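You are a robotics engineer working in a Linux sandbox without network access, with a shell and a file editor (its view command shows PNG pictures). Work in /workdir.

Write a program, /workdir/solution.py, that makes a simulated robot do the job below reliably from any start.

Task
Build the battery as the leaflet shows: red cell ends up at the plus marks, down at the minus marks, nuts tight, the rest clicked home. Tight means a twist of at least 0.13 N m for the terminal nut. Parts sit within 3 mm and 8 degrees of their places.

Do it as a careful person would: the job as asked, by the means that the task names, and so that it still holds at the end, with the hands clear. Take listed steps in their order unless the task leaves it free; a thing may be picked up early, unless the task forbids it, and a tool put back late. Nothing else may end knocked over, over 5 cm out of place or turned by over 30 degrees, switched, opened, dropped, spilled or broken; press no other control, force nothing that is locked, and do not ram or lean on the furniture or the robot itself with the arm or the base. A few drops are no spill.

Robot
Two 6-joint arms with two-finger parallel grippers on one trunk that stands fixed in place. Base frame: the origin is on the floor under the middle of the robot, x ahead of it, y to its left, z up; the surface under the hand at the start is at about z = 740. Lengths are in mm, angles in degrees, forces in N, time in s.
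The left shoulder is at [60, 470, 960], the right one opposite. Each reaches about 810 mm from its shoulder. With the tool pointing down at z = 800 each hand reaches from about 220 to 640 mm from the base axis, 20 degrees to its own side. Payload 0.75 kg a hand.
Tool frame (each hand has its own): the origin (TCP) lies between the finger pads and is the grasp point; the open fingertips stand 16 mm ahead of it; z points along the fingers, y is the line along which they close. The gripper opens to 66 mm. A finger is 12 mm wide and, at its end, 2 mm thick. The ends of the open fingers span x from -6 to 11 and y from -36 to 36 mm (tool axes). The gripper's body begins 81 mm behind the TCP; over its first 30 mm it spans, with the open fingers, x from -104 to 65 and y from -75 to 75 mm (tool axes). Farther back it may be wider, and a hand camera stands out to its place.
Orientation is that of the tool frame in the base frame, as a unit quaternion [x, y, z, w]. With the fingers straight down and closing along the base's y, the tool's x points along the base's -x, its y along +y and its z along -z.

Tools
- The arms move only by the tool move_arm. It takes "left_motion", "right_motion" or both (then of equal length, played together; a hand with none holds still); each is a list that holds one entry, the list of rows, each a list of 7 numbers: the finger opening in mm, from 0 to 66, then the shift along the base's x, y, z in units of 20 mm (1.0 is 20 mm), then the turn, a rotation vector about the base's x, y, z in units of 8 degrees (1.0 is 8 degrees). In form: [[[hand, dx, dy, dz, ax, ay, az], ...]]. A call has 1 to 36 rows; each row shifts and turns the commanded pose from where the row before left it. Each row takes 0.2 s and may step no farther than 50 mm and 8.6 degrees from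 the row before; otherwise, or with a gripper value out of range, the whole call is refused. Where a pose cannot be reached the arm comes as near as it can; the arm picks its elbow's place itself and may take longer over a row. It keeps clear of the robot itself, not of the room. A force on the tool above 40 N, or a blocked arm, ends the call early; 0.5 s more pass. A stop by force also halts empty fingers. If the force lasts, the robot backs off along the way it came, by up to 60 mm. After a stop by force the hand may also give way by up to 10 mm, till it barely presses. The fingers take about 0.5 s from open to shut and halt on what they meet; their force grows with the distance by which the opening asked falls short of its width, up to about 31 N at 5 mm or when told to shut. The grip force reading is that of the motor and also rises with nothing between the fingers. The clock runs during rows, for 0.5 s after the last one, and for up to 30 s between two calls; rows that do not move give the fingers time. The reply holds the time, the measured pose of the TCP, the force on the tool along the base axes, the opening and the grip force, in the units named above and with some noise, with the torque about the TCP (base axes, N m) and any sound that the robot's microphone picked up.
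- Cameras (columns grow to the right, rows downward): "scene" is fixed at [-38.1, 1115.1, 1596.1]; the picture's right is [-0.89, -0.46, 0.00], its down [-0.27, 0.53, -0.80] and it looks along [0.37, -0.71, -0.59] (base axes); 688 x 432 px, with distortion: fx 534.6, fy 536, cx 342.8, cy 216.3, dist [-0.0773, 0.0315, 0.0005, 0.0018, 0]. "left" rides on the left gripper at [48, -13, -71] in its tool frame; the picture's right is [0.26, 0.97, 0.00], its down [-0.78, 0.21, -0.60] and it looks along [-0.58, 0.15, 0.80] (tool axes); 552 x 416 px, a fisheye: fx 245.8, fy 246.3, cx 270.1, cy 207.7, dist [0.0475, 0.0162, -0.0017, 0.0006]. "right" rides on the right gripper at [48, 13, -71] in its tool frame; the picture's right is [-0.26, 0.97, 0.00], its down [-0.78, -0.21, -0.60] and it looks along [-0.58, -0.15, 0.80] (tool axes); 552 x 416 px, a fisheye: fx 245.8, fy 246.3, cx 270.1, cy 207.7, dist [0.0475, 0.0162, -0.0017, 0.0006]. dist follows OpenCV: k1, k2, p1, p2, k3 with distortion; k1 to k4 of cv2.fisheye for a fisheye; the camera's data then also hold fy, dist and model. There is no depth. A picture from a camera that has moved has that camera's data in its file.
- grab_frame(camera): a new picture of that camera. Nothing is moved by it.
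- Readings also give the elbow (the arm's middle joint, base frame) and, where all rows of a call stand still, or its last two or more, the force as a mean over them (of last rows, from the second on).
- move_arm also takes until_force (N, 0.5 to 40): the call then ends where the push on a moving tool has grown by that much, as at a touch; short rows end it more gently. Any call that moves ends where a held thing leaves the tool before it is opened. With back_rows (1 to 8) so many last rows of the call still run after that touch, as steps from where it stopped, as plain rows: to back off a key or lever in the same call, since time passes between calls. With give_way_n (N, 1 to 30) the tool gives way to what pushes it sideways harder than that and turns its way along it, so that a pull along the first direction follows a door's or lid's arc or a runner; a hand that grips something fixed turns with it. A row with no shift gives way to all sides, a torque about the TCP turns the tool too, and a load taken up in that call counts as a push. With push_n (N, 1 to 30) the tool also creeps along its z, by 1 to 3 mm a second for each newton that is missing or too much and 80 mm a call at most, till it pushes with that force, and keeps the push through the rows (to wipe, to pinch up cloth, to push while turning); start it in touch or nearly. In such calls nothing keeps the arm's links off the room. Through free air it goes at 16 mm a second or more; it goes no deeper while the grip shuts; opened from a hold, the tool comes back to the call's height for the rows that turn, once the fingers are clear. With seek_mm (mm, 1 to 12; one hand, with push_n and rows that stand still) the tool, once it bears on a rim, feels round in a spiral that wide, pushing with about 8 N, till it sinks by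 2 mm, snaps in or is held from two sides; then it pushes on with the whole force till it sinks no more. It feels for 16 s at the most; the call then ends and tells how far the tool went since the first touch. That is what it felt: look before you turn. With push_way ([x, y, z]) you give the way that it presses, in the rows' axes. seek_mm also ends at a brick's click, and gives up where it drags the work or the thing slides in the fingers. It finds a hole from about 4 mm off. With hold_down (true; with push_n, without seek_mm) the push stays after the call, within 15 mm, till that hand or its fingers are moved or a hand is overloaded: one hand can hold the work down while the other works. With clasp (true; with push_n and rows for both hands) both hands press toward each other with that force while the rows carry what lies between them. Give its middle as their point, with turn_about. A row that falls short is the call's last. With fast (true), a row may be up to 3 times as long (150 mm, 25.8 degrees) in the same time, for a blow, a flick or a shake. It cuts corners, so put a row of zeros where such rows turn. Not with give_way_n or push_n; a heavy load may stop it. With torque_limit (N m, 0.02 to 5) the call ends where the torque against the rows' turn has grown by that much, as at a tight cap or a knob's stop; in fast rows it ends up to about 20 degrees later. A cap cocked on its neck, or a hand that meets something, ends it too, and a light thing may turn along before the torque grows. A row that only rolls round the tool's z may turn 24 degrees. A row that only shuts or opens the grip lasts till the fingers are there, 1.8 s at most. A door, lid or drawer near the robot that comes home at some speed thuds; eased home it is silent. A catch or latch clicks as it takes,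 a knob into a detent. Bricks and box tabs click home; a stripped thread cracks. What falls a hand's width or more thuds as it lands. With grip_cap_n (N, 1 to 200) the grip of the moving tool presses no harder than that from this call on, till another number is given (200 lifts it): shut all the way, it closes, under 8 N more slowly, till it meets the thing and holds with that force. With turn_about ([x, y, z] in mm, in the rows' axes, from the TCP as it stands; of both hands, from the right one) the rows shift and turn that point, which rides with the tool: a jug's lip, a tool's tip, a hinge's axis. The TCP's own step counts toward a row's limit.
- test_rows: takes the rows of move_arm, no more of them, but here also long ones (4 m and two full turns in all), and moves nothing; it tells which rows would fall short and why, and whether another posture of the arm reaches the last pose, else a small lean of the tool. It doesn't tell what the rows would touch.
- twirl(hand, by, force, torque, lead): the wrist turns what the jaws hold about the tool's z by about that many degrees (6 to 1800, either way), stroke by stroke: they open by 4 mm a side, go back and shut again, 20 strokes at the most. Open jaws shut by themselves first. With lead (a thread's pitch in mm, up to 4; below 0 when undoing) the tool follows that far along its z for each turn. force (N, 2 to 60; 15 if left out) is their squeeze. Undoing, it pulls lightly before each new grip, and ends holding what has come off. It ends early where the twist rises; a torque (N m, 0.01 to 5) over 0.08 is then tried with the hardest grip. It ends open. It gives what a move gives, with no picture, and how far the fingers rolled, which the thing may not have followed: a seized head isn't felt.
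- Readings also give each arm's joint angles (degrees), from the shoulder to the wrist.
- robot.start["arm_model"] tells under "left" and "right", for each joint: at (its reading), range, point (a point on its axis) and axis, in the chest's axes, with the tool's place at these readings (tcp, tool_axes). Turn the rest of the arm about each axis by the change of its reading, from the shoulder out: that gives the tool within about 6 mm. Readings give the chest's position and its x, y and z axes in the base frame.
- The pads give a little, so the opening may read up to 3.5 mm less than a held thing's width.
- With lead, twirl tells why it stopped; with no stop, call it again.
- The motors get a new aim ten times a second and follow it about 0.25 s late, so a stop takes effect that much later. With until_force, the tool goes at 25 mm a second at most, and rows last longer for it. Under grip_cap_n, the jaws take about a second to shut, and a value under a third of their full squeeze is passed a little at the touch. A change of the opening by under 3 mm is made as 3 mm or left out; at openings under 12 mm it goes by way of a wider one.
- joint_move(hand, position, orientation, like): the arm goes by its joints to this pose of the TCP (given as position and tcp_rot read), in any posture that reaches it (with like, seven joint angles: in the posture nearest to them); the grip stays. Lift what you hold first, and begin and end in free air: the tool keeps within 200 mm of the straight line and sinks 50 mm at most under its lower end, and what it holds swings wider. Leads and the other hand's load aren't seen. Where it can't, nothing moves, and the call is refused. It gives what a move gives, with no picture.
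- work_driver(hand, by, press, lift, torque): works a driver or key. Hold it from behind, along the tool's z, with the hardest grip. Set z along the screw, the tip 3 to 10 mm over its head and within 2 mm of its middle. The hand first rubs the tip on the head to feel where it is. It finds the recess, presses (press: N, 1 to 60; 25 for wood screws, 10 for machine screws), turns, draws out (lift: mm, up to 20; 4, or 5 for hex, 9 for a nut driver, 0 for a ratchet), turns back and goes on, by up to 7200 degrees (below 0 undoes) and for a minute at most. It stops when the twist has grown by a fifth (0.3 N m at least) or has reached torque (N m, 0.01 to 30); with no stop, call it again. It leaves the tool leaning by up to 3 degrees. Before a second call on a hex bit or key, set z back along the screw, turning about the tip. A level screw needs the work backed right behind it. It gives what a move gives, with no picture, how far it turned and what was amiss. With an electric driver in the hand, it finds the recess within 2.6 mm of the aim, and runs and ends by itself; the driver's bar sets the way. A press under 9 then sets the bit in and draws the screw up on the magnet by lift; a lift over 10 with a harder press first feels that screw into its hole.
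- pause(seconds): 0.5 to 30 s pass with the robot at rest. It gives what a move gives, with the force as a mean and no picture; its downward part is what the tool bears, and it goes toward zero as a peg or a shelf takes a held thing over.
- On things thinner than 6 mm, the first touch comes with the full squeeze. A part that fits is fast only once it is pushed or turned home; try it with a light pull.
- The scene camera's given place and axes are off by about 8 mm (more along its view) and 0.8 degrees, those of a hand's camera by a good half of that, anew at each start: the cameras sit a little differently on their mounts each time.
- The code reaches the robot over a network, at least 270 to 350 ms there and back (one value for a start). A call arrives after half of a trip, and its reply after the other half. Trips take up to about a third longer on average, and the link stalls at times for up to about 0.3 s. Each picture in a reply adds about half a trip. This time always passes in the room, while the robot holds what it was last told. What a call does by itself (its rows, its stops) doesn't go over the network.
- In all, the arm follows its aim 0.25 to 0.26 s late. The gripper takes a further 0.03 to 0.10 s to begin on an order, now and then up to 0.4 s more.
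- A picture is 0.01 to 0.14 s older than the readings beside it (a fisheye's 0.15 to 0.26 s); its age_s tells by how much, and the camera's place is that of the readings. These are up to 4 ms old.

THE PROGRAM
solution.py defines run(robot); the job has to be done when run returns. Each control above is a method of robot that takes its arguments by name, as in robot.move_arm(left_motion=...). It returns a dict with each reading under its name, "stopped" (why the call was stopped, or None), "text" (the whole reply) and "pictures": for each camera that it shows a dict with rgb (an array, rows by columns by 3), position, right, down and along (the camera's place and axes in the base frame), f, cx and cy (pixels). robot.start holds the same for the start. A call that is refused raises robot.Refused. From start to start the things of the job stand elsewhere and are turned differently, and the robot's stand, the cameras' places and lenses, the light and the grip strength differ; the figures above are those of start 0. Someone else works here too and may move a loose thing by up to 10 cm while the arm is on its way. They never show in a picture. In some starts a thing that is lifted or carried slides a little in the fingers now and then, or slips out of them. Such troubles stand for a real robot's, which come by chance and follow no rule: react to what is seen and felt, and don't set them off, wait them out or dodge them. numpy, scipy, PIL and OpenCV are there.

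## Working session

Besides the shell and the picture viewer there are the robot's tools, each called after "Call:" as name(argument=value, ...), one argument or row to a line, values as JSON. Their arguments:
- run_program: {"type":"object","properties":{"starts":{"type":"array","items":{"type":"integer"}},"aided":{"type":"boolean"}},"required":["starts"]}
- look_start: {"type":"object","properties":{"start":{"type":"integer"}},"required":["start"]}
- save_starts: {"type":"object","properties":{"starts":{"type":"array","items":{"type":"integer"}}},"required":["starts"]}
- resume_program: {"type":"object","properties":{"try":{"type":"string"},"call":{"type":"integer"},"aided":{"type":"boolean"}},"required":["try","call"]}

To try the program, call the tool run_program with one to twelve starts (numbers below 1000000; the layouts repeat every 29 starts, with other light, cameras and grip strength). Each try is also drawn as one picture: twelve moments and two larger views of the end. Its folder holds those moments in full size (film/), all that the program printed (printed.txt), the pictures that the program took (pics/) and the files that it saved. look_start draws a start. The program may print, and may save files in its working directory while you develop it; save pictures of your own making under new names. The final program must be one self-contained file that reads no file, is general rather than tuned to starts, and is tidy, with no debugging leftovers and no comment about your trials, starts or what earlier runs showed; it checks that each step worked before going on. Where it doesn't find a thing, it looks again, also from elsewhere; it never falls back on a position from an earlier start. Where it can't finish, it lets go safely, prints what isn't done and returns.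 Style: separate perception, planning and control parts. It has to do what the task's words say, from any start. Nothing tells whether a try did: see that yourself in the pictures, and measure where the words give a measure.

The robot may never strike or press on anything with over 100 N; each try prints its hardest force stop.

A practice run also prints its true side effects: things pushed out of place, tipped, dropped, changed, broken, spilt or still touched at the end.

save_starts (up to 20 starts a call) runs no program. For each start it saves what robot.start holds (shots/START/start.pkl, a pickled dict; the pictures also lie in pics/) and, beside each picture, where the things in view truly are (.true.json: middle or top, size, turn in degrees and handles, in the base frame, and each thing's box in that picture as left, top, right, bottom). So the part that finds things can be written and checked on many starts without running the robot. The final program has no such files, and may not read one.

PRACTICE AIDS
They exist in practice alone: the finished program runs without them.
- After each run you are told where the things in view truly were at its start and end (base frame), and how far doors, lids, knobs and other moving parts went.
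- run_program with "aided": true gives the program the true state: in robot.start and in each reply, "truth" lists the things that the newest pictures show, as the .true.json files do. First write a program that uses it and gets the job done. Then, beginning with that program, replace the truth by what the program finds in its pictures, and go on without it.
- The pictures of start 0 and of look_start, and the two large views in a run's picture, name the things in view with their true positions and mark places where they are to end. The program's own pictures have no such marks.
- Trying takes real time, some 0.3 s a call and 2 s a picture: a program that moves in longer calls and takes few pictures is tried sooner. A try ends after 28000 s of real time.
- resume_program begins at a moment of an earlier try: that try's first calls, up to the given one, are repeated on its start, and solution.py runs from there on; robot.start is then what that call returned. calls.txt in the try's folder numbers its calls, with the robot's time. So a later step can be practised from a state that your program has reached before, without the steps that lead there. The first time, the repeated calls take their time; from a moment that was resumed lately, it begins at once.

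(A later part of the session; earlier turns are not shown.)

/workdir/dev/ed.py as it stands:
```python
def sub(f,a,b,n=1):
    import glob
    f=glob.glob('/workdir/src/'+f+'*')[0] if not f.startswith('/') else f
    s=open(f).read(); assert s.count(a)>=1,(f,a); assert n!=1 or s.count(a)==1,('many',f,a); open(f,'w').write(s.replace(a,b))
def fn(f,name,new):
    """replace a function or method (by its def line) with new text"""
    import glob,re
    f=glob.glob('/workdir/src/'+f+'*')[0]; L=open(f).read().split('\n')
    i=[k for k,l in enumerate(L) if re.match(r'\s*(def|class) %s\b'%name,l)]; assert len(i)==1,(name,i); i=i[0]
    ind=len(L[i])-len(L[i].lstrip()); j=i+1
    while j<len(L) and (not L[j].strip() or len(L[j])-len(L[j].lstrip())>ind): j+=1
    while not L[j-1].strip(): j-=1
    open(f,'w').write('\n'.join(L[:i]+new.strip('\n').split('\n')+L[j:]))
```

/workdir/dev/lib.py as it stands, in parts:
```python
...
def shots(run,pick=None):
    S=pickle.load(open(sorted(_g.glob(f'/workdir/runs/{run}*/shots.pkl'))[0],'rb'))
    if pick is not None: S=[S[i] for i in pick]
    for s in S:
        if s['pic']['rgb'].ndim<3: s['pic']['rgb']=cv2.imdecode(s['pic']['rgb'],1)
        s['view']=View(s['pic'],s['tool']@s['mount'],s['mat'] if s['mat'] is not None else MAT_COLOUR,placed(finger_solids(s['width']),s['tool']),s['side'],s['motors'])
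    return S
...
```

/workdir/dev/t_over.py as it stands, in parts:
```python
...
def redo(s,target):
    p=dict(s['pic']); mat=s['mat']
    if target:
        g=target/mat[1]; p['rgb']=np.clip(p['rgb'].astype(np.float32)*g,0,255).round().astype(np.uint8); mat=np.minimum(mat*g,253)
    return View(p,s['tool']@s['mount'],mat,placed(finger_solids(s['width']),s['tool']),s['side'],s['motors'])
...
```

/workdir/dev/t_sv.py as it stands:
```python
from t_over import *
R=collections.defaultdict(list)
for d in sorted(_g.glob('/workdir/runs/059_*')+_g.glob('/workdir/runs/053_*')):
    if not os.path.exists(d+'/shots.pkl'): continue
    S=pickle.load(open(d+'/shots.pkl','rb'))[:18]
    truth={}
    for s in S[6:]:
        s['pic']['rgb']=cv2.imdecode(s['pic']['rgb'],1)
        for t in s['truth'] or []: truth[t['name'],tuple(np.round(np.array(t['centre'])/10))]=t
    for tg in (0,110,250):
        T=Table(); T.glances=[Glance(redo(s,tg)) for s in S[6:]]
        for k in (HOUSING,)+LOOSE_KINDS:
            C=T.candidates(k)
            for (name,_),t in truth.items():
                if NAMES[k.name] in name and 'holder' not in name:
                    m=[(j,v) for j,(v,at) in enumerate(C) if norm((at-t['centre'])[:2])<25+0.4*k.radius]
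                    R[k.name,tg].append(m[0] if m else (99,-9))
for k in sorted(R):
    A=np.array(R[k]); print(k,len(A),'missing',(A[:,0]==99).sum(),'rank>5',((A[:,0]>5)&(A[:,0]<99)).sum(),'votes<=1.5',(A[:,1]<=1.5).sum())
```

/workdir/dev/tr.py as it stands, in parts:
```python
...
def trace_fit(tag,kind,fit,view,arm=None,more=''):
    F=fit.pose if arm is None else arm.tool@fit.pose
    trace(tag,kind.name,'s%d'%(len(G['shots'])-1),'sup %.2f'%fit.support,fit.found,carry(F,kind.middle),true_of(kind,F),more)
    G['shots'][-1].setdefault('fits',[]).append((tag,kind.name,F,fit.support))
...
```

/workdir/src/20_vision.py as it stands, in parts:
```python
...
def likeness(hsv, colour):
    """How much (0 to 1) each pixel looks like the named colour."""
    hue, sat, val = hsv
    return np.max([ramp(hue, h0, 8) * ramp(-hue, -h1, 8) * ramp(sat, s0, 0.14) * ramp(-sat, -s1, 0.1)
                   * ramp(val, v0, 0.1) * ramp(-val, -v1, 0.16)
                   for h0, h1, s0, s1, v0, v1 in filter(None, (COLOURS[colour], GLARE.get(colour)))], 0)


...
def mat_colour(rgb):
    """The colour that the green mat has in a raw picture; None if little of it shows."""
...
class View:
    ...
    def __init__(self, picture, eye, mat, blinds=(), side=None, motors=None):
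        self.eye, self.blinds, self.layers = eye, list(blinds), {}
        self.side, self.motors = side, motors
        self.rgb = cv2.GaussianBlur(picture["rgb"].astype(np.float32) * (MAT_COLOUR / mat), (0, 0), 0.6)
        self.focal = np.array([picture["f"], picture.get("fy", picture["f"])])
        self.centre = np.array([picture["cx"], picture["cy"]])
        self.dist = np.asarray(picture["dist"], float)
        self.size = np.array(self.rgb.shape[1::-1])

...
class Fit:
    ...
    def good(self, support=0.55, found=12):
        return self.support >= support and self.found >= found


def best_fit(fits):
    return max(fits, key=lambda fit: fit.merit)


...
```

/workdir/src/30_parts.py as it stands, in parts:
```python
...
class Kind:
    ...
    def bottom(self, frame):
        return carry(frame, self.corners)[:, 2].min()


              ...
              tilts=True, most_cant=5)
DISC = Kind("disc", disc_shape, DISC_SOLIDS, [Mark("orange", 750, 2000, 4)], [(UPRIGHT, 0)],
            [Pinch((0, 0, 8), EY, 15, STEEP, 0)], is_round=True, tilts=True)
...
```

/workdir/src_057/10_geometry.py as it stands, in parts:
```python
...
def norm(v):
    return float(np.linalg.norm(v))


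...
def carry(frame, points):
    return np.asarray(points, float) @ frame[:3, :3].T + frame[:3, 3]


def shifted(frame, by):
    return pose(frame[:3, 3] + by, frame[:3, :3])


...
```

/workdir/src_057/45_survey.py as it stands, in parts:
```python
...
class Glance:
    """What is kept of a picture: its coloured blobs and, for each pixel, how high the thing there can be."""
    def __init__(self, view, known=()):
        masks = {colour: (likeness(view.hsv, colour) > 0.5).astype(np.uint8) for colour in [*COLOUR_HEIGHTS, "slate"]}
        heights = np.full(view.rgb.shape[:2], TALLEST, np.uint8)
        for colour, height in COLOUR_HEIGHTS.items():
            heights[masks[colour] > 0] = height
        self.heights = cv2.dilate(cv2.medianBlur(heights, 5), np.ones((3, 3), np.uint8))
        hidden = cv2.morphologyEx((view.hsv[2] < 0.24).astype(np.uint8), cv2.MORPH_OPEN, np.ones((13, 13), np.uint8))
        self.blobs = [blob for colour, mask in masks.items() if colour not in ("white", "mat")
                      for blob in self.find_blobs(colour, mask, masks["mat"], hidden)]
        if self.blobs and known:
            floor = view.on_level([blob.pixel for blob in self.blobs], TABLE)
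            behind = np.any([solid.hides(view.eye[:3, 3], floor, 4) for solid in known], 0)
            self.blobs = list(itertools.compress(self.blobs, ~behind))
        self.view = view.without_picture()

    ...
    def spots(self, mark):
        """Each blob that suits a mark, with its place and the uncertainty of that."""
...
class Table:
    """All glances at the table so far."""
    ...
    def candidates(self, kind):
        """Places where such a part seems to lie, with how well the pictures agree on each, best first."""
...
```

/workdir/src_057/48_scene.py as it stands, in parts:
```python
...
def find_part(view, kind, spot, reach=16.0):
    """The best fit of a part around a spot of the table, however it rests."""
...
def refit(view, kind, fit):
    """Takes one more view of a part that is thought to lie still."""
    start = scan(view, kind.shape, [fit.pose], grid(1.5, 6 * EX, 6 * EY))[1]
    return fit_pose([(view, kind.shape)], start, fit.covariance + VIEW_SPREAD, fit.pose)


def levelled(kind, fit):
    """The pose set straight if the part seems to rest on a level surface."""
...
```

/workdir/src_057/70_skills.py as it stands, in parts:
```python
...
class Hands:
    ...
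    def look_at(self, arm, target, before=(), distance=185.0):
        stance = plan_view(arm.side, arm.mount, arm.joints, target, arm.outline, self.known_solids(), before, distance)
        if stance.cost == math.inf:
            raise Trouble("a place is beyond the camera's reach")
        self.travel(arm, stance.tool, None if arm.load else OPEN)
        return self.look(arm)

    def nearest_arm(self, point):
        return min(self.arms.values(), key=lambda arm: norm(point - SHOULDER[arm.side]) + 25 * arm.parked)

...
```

```bash
cd /workdir/dev; sed -i '1a import glob as _g' t_sv.py; time python t_sv.py
```

```text
('board', 0) 24 missing 0 rank>5 0 votes<=1.5 14
('board', 110) 24 missing 0 rank>5 0 votes<=1.5 14
('board', 250) 24 missing 0 rank>5 0 votes<=1.5 14
('cap', 0) 4 missing 0 rank>5 0 votes<=1.5 0
('cap', 110) 4 missing 0 rank>5 0 votes<=1.5 0
('cap', 250) 4 missing 0 rank>5 0 votes<=1.5 0
('cell', 0) 192 missing 0 rank>5 51 votes<=1.5 14
('cell', 110) 192 missing 0 rank>5 52 votes<=1.5 14
('cell', 250) 192 missing 0 rank>5 52 votes<=1.5 17
('cover', 0) 24 missing 0 rank>5 0 votes<=1.5 0
('cover', 110) 24 missing 0 rank>5 0 votes<=1.5 0
('cover', 250) 24 missing 0 rank>5 0 votes<=1.5 0
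('disc', 0) 48 missing 0 rank>5 0 votes<=1.5 11
('disc', 110) 48 missing 0 rank>5 0 votes<=1.5 11
('disc', 250) 48 missing 4 rank>5 0 votes<=1.5 20
('fuse', 0) 6 missing 0 rank>5 0 votes<=1.5 0
('fuse', 110) 6 missing 0 rank>5 0 votes<=1.5 0
('fuse', 250) 6 missing 0 rank>5 0 votes<=1.5 0
('housing', 0) 24 missing 0 rank>5 0 votes<=1.5 0
('housing', 110) 24 missing 0 rank>5 0 votes<=1.5 0
('housing', 250) 24 missing 0 rank>5 0 votes<=1.5 0
('nut', 0) 48 missing 0 rank>5 0 votes<=1.5 8
('nut', 110) 48 missing 0 rank>5 0 votes<=1.5 8
('nut', 250) 48 missing 0 rank>5 0 votes<=1.5 9
('spacer', 0) 24 missing 0 rank>5 0 votes<=1.5 0
('spacer', 110) 24 missing 0 rank>5 0 votes<=1.5 0
('spacer', 250) 24 missing 0 rank>5 0 votes<=1.5 0
real	0m22.751s
user	0m23.998s
sys	0m2.187s
```

```bash
cd /workdir/dev; cat > e2.py <<'E'
from ed import *
sub('45','''        masks = {colour: (likeness(view.hsv, colour) > 0.5).astype(np.uint8) for colour in [*COLOUR_HEIGHTS, "slate"]}
''','''        masks = {colour: (likeness(view.hsv, colour) > 0.5).astype(np.uint8)
                 for colour in [*COLOUR_HEIGHTS, "slate", "copper"]}
''')
sub('30','[Mark("orange", 750, 2000, 4)]','[Mark("copper", 750, 2000, 4)]')
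E
PYTHONPATH=. python e2.py; cat > t_sv2.py <<'E'
from t_over import *
import glob as _g
R=collections.defaultdict(list); Fa=collections.defaultdict(list)
for d in sorted(_g.glob('/workdir/runs/059_*')+_g.glob('/workdir/runs/053_*')+_g.glob('/workdir/runs/04[4-9]_*')+_g.glob('/workdir/runs/05[0-2]_*')):
    if not os.path.exists(d+'/shots.pkl'): continue
    S=pickle.load(open(d+'/shots.pkl','rb'))[:18]
    if len(S)<18 or S[0]['n']>10 or S[6]['truth'] is None: continue
    truth={}
    for s in S[6:]:
        s['pic']['rgb']=cv2.imdecode(s['pic']['rgb'],1)
        for t in s['truth'] or []: truth[t['name'],tuple(np.round(np.array(t['centre'])/10))]=t
    for tg in (0,250):
        T=Table(); T.glances=[Glance(redo(s,tg)) for s in S[6:]]
        for col,least in (('orange',750),('copper',750),('copper',650),('copper',550)):
            DISC.marks=[Mark(col,least,2000,4)]
            C=T.candidates(DISC); good=set()
            for (name,_),t in truth.items():
                if 'disc' in name:
                    m=[(j,v) for j,(v,at) in enumerate(C) if norm((at-t['centre'])[:2])<30]
                    R[col,least,tg].append(m[0] if m else (99,-9)); good|={j for j,_ in m}
            Fa[col,least,tg]+=[v for j,(v,at) in enumerate(C) if j not in good]
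for k in sorted(R):
    A=np.array(R[k]); print(k,len(A),'missing',(A[:,0]==99).sum(),'rank>1',((A[:,0]>1)&(A[:,0]<99)).sum(),'votes<=1.5',(A[:,1]<=1.5).sum(),'false',len(Fa[k]),'false>1.5',sum(v>1.5 for v in Fa[k]))
E
time python t_sv2.py
```

```text
('copper', 550, 0) 96 missing 0 rank>1 54 votes<=1.5 21 false 209 false>1.5 81
('copper', 550, 250) 96 missing 0 rank>1 58 votes<=1.5 20 false 222 false>1.5 93
('copper', 650, 0) 96 missing 0 rank>1 47 votes<=1.5 21 false 175 false>1.5 69
('copper', 650, 250) 96 missing 0 rank>1 51 votes<=1.5 20 false 191 false>1.5 83
('copper', 750, 0) 96 missing 0 rank>1 27 votes<=1.5 22 false 140 false>1.5 47
('copper', 750, 250) 96 missing 0 rank>1 32 votes<=1.5 21 false 157 false>1.5 64
('orange', 750, 0) 96 missing 0 rank>1 8 votes<=1.5 26 false 76 false>1.5 15
('orange', 750, 250) 96 missing 14 rank>1 18 votes<=1.5 44 false 72 false>1.5 15
real	0m30.604s
user	0m32.867s
sys	0m2.201s
```

```bash
cd /workdir/dev; cat > e3.py <<'E'
from ed import *
sub('45','''        masks = {colour: (likeness(view.hsv, colour) > 0.5).astype(np.uint8)
                 for colour in [*COLOUR_HEIGHTS, "slate", "copper"]}
''','''        masks = {colour: (likeness(view.hsv, colour) > 0.5).astype(np.uint8) for colour in [*COLOUR_HEIGHTS, "slate"]}
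        masks["orange"] |= (likeness(view.hsv, "copper") > 0.5) & (view.rgb[..., 0] > 0.96 * view.brightest[0])
''')
sub('30','[Mark("copper", 750, 2000, 4)]','[Mark("orange", 750, 2000, 4)]')
sub('20','''        self.side, self.motors = side, motors
''','''        self.side, self.motors, self.brightest = side, motors, 255 * MAT_COLOUR / mat
''')
E
PYTHONPATH=. python e3.py; sed -i "s/for col,least in (.*/for col,least in (('orange',750),('orange',650)):/" t_sv2.py; python t_sv2.py; python t_sv.py | grep 250
```

```text
('orange', 650, 0) 96 missing 0 rank>1 26 votes<=1.5 23 false 100 false>1.5 28
('orange', 650, 250) 96 missing 0 rank>1 34 votes<=1.5 20 false 128 false>1.5 44
('orange', 750, 0) 96 missing 0 rank>1 8 votes<=1.5 26 false 77 false>1.5 15
('orange', 750, 250) 96 missing 0 rank>1 15 votes<=1.5 21 false 101 false>1.5 30
('board', 250) 24 missing 0 rank>5 0 votes<=1.5 14
('cap', 250) 4 missing 0 rank>5 0 votes<=1.5 0
('cell', 250) 192 missing 0 rank>5 52 votes<=1.5 17
('cover', 250) 24 missing 0 rank>5 0 votes<=1.5 0
('disc', 250) 48 missing 0 rank>5 0 votes<=1.5 11
('fuse', 250) 6 missing 0 rank>5 0 votes<=1.5 0
('housing', 250) 24 missing 0 rank>5 0 votes<=1.5 0
('nut', 250) 48 missing 0 rank>5 0 votes<=1.5 9
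('spacer', 250) 24 missing 0 rank>5 0 votes<=1.5 0
```

```bash
cd /workdir/dev; cat > e4.py <<'E'
from ed import *
fn('70','locate','''
    def locate(self, kind, spot):
        """A part near a spot, fitted in two close views; None if there is none."""
        arm = self.nearest_arm(spot)
        view = self.look_at(arm, np.array([*spot[:2], TABLE + kind.middle[2]]))
        blobs = [at for mark in kind.marks for _, at, _ in self.scene.table.glances[-1].spots(mark)]
        near = [at for at in blobs if norm((at - spot)[:2]) < 20 + 0.6 * kind.radius]
        near.sort(key=lambda at: norm(at - spot))
        first = best_fit(find_part(view, kind, at) for at in near[:2] or [spot])
        trace_fit("look", kind, first, view)
        middle, eyes = carry(first.pose, kind.middle), []
        for _ in range(first.good(0.45) + first.good(0.7)):
            eyes.append(view.eye)
            view = self.look_at(arm, middle, eyes)
            fit = max(refit(view, kind, first), find_part(view, kind, middle, 6), key=Fit.good)
            trace_fit("again", kind, fit, view)
            if fit.good():
                fit.pose = shifted(fit.pose, max(TABLE - kind.bottom(levelled(kind, fit)), 0) * EZ)
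                return fit
        return None
''')
E
PYTHONPATH=. python e4.py; python - <<'E'
from lib import *
f=Fit(np.eye(4),np.eye(6),np.ones(20)); print(type(f.good(.5)), f.good(.5)+f.good(.7), type(f.support))
E
grep -n "def plan_view" -A32 ../src/50_planning.py
```

```text
<class 'bool'> 2 <class 'float'>
337:def plan_view(side, mount, q, target, outline, solids, before, distance):
338-    """A safe pose from which the hand's camera sees a point past the solids, unlike the camera's poses before."""
339-    options, around = [], target + grid(20, 20 * EX, 20 * EY)
340-    solids = [solid for solid in solids + [TRUNK] if solid.distance(target) > 12]
341-    for lean, roll, slant in itertools.product((0, 15, 30, 45), range(0, 360, 45), (18, 28)):
342-        rot = turn(EZ * heading(target - SHOULDER[side])) @ turn(-EY * lean) @ DOWN @ turn(EZ * roll)
343-        ray = rot @ turn(-EY * slant) @ unit([0, 0.1 * SIGN[side], 1])
344-        if ray[2] > -0.5:
345-            continue
346-        tool = pose(target - ray * distance - rot @ mount[:3, 3], rot)
347-        back = max(TABLE + SAFE_HEIGHT - carry(tool, outline)[:, 2].min(), 0) / -ray[2]
348-        tool = shifted(tool, -ray * back)
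349-        cost = (0.3 * strain(side, tool) + 0.02 * back + 0.05 * max(angle_between(ray, -EZ) - 22, 0) + 0.01 * lean
350-                + 0.004 * np.abs(joints_for(side, tool) - q).max() + 0.02 * slant)
351-        if cost < math.inf:
352-            cost += 8 * np.mean(np.any([solid.hides(carry(tool, mount[:3, 3]), around, 0) for solid in solids], 0))
353-        for eye in before:
354-            cost += 0.1 * max(35 - angle_between(ray, target - eye[:3, 3]), 0)
355-            cost += 0.03 * max(70 - norm(gap(eye, tool @ mount)[1]), 0)
356-        options.append(Stance(cost, side, None, tool, OPEN))
357-    return cheapest(options)
358-
359-
```

Call:
save_starts(
  starts=[1000,1001,1002,1003,1004,1005,1006,1007,1008,1009,1010,1011,1012,1013,1014,1015,1016,1017,1018,1019],
)

```text
shots/1000: start.pkl, pics/000_scene.true.json, pics/000_right.true.json, pics/000_left.true.json
shots/1001: start.pkl, pics/000_scene.true.json, pics/000_right.true.json, pics/000_left.true.json
shots/1002: start.pkl, pics/000_scene.true.json, pics/000_right.true.json, pics/000_left.true.json
shots/1003: start.pkl, pics/000_scene.true.json, pics/000_right.true.json, pics/000_left.true.json
shots/1004: start.pkl, pics/000_scene.true.json, pics/000_right.true.json, pics/000_left.true.json
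shots/1005: start.pkl, pics/000_scene.true.json, pics/000_right.true.json, pics/000_left.true.json
shots/1006: start.pkl, pics/000_scene.true.json, pics/000_right.true.json, pics/000_left.true.json
shots/1007: start.pkl, pics/000_scene.true.json, pics/000_right.true.json, pics/000_left.true.json
shots/1008: start.pkl, pics/000_scene.true.json, pics/000_right.true.json, pics/000_left.true.json
shots/1009: start.pkl, pics/000_scene.true.json, pics/000_right.true.json, pics/000_left.true.json
shots/1010: start.pkl, pics/000_scene.true.json, pics/000_right.true.json, pics/000_left.true.json
shots/1011: start.pkl, pics/000_scene.true.json, pics/000_right.true.json, pics/000_left.true.json
shots/1012: start.pkl, pics/000_scene.true.json, pics/000_right.true.json, pics/000_left.true.json
shots/1013: start.pkl, pics/000_scene.true.json, pics/000_right.true.json, pics/000_left.true.json
shots/1014: start.pkl, pics/000_scene.true.json, pics/000_right.true.json, pics/000_left.true.json
shots/1015: start.pkl, pics/000_scene.true.json, pics/000_right.true.json, pics/000_left.true.json
shots/1016: start.pkl, pics/000_scene.true.json, pics/000_right.true.json, pics/000_left.true.json
shots/1017: start.pkl, pics/000_scene.true.json, pics/000_right.true.json, pics/000_left.true.json
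shots/1018: start.pkl, pics/000_scene.true.json, pics/000_right.true.json, pics/000_left.true.json
shots/1019: start.pkl, pics/000_scene.true.json, pics/000_right.true.json, pics/000_left.true.json
```

Call:
save_starts(
  starts=[1020,1021,1022,1023,1024,1025,1026,1027,1028,1029,1030,1031,1032,1033,1034,1035,1036,1037,1038,1039],
)

```text
shots/1020: start.pkl, pics/000_scene.true.json, pics/000_right.true.json, pics/000_left.true.json
shots/1021: start.pkl, pics/000_scene.true.json, pics/000_right.true.json, pics/000_left.true.json
shots/1022: start.pkl, pics/000_scene.true.json, pics/000_right.true.json, pics/000_left.true.json
shots/1023: start.pkl, pics/000_scene.true.json, pics/000_right.true.json, pics/000_left.true.json
shots/1024: start.pkl, pics/000_scene.true.json, pics/000_right.true.json, pics/000_left.true.json
shots/1025: start.pkl, pics/000_scene.true.json, pics/000_right.true.json, pics/000_left.true.json
shots/1026: start.pkl, pics/000_scene.true.json, pics/000_right.true.json, pics/000_left.true.json
shots/1027: start.pkl, pics/000_scene.true.json, pics/000_right.true.json, pics/000_left.true.json
shots/1028: start.pkl, pics/000_scene.true.json, pics/000_right.true.json, pics/000_left.true.json
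shots/1029: start.pkl, pics/000_scene.true.json, pics/000_right.true.json, pics/000_left.true.json
shots/1030: start.pkl, pics/000_scene.true.json, pics/000_right.true.json, pics/000_left.true.json
shots/1031: start.pkl, pics/000_scene.true.json, pics/000_right.true.json, pics/000_left.true.json
shots/1032: start.pkl, pics/000_scene.true.json, pics/000_right.true.json, pics/000_left.true.json
shots/1033: start.pkl, pics/000_scene.true.json, pics/000_right.true.json, pics/000_left.true.json
shots/1034: start.pkl, pics/000_scene.true.json, pics/000_right.true.json, pics/000_left.true.json
shots/1035: start.pkl, pics/000_scene.true.json, pics/000_right.true.json, pics/000_left.true.json
shots/1036: start.pkl, pics/000_scene.true.json, pics/000_right.true.json, pics/000_left.true.json
shots/1037: start.pkl, pics/000_scene.true.json, pics/000_right.true.json, pics/000_left.true.json
shots/1038: start.pkl, pics/000_scene.true.json, pics/000_right.true.json, pics/000_left.true.json
shots/1039: start.pkl, pics/000_scene.true.json, pics/000_right.true.json, pics/000_left.true.json
```

Call:
save_starts(
  starts=[1040,1041,1042,1043,1044,1045,1046,1047,1048,1049,1050,1051,1052,1053,1054,1055,1056,1057,1058,1059],
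)

```text
shots/1040: start.pkl, pics/000_scene.true.json, pics/000_right.true.json, pics/000_left.true.json
shots/1041: start.pkl, pics/000_scene.true.json, pics/000_right.true.json, pics/000_left.true.json
shots/1042: start.pkl, pics/000_scene.true.json, pics/000_right.true.json, pics/000_left.true.json
shots/1043: start.pkl, pics/000_scene.true.json, pics/000_right.true.json, pics/000_left.true.json
shots/1044: start.pkl, pics/000_scene.true.json, pics/000_right.true.json, pics/000_left.true.json
shots/1045: start.pkl, pics/000_scene.true.json, pics/000_right.true.json, pics/000_left.true.json
shots/1046: start.pkl, pics/000_scene.true.json, pics/000_right.true.json, pics/000_left.true.json
shots/1047: start.pkl, pics/000_scene.true.json, pics/000_right.true.json, pics/000_left.true.json
shots/1048: start.pkl, pics/000_scene.true.json, pics/000_right.true.json, pics/000_left.true.json
shots/1049: start.pkl, pics/000_scene.true.json, pics/000_right.true.json, pics/000_left.true.json
shots/1050: start.pkl, pics/000_scene.true.json, pics/000_right.true.json, pics/000_left.true.json
shots/1051: start.pkl, pics/000_scene.true.json, pics/000_right.true.json, pics/000_left.true.json
shots/1052: start.pkl, pics/000_scene.true.json, pics/000_right.true.json, pics/000_left.true.json
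shots/1053: start.pkl, pics/000_scene.true.json, pics/000_right.true.json, pics/000_left.true.json
shots/1054: start.pkl, pics/000_scene.true.json, pics/000_right.true.json, pics/000_left.true.json
shots/1055: start.pkl, pics/000_scene.true.json, pics/000_right.true.json, pics/000_left.true.json
shots/1056: start.pkl, pics/000_scene.true.json, pics/000_right.true.json, pics/000_left.true.json
shots/1057: start.pkl, pics/000_scene.true.json, pics/000_right.true.json, pics/000_left.true.json
shots/1058: start.pkl, pics/000_scene.true.json, pics/000_right.true.json, pics/000_left.true.json
shots/1059: start.pkl, pics/000_scene.true.json, pics/000_right.true.json, pics/000_left.true.json
```

Call:
save_starts(
  starts=[1060,1061,1062,1063,1064,1065,1066,1067,1068,1069,1070,1071,1072,1073,1074,1075,1076,1077,1078,1079],
)

```text
shots/1060: start.pkl, pics/000_scene.true.json, pics/000_right.true.json, pics/000_left.true.json
shots/1061: start.pkl, pics/000_scene.true.json, pics/000_right.true.json, pics/000_left.true.json
shots/1062: start.pkl, pics/000_scene.true.json, pics/000_right.true.json, pics/000_left.true.json
shots/1063: start.pkl, pics/000_scene.true.json, pics/000_right.true.json, pics/000_left.true.json
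shots/1064: start.pkl, pics/000_scene.true.json, pics/000_right.true.json, pics/000_left.true.json
shots/1065: start.pkl, pics/000_scene.true.json, pics/000_right.true.json, pics/000_left.true.json
shots/1066: start.pkl, pics/000_scene.true.json, pics/000_right.true.json, pics/000_left.true.json
shots/1067: start.pkl, pics/000_scene.true.json, pics/000_right.true.json, pics/000_left.true.json
shots/1068: start.pkl, pics/000_scene.true.json, pics/000_right.true.json, pics/000_left.true.json
shots/1069: start.pkl, pics/000_scene.true.json, pics/000_right.true.json, pics/000_left.true.json
shots/1070: start.pkl, pics/000_scene.true.json, pics/000_right.true.json, pics/000_left.true.json
shots/1071: start.pkl, pics/000_scene.true.json, pics/000_right.true.json, pics/000_left.true.json
shots/1072: start.pkl, pics/000_scene.true.json, pics/000_right.true.json, pics/000_left.true.json
shots/1073: start.pkl, pics/000_scene.true.json, pics/000_right.true.json, pics/000_left.true.json
shots/1074: start.pkl, pics/000_scene.true.json, pics/000_right.true.json, pics/000_left.true.json
shots/1075: start.pkl, pics/000_scene.true.json, pics/000_right.true.json, pics/000_left.true.json
shots/1076: start.pkl, pics/000_scene.true.json, pics/000_right.true.json, pics/000_left.true.json
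shots/1077: start.pkl, pics/000_scene.true.json, pics/000_right.true.json, pics/000_left.true.json
shots/1078: start.pkl, pics/000_scene.true.json, pics/000_right.true.json, pics/000_left.true.json
shots/1079: start.pkl, pics/000_scene.true.json, pics/000_right.true.json, pics/000_left.true.json
```

```bash
cd /workdir/dev; cat > t_light2.py <<'E'
from lib import *
import glob,re
A=[]
for n in range(1000,1080):
    for s in ('left','right'):
        im=cv2.imread(f'/workdir/shots/{n}/pics/000_{s}.png')[...,::-1]; m=mat_colour(im)
        if m is None: print('none',n,s); continue
        g=im.astype(np.float32).mean(-1)*176/m[1]
        hp=g-cv2.GaussianBlur(g,(0,0),1.5)
        matmask=(np.abs(im/m-1).max(-1)<0.08)
        grain=np.median(np.abs(hp[matmask]))*1.48
        g1=cv2.GaussianBlur(g,(0,0),0.7); g2=cv2.GaussianBlur(g,(0,0),2.5)
        gr=lambda x:np.hypot(cv2.Sobel(x,5,1,0),cv2.Sobel(x,5,0,1))
        sharp=np.percentile(gr(g1),99.7)/np.percentile(gr(g2),99.7)
        A.append((n,s[0],m[1],m[0]/m[1],m[2]/m[1],grain,sharp))
for k,name in ((2,'G'),(3,'R/G'),(4,'B/G'),(5,'grain'),(6,'sharp')):
    o=sorted(A,key=lambda a:a[k]); print(name,'med %.2f'%o[len(o)//2][k],'low',[(a[0],a[1],round(float(a[k]),2)) for a in o[:5]],'high',[(a[0],a[1],round(float(a[k]),2)) for a in o[::-1][:6]])
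E
python t_light2.py
```

```text
G med 182.00 low [(1074, 'l', 132.0), (1013, 'l', 135.0), (1067, 'r', 139.0), (1039, 'r', 140.0), (1009, 'r', 145.0)] high [(1019, 'r', 248.0), (1033, 'r', 233.0), (1060, 'l', 230.0), (1044, 'r', 222.0), (1027, 'r', 221.0), (1007, 'l', 219.0)]
R/G med 0.78 low [(1073, 'l', 0.69), (1004, 'l', 0.7), (1001, 'r', 0.72), (1048, 'r', 0.73), (1039, 'l', 0.73)] high [(1063, 'r', 0.87), (1071, 'r', 0.85), (1013, 'l', 0.84), (1068, 'r', 0.84), (1005, 'l', 0.83), (1026, 'l', 0.83)]
B/G med 0.90 low [(1013, 'l', 0.8), (1071, 'r', 0.84), (1055, 'r', 0.85), (1040, 'r', 0.85), (1025, 'r', 0.85)] high [(1003, 'r', 0.97), (1007, 'l', 0.97), (1001, 'r', 0.97), (1015, 'r', 0.96), (1021, 'r', 0.96), (1037, 'r', 0.95)]
grain med 1.28 low [(1033, 'r', 0.62), (1010, 'l', 0.67), (1042, 'l', 0.69), (1043, 'r', 0.75), (1043, 'l', 0.76)] high [(1039, 'r', 2.63), (1005, 'l', 2.31), (1009, 'l', 2.25), (1049, 'l', 2.14), (1059, 'r', 2.13), (1003, 'l', 2.13)]
sharp med 2.24 low [(1008, 'r', 1.84), (1018, 'r', 1.89), (1001, 'r', 1.89), (1022, 'r', 1.9), (1065, 'l', 1.9)] high [(1056, 'r', 2.61), (1073, 'l', 2.58), (1015, 'l', 2.57), (1036, 'r', 2.57), (1016, 'r', 2.55), (1053, 'l', 2.55)]
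```

```bash
cd /workdir; cat solution.py; df -h /workdir | tail -1
```

```text
import sys; sys.path.insert(0,'/workdir/dev')
import tr
def run(robot): tr.whole(robot)
/dev/vda        252G   14G   68G  18% /
```

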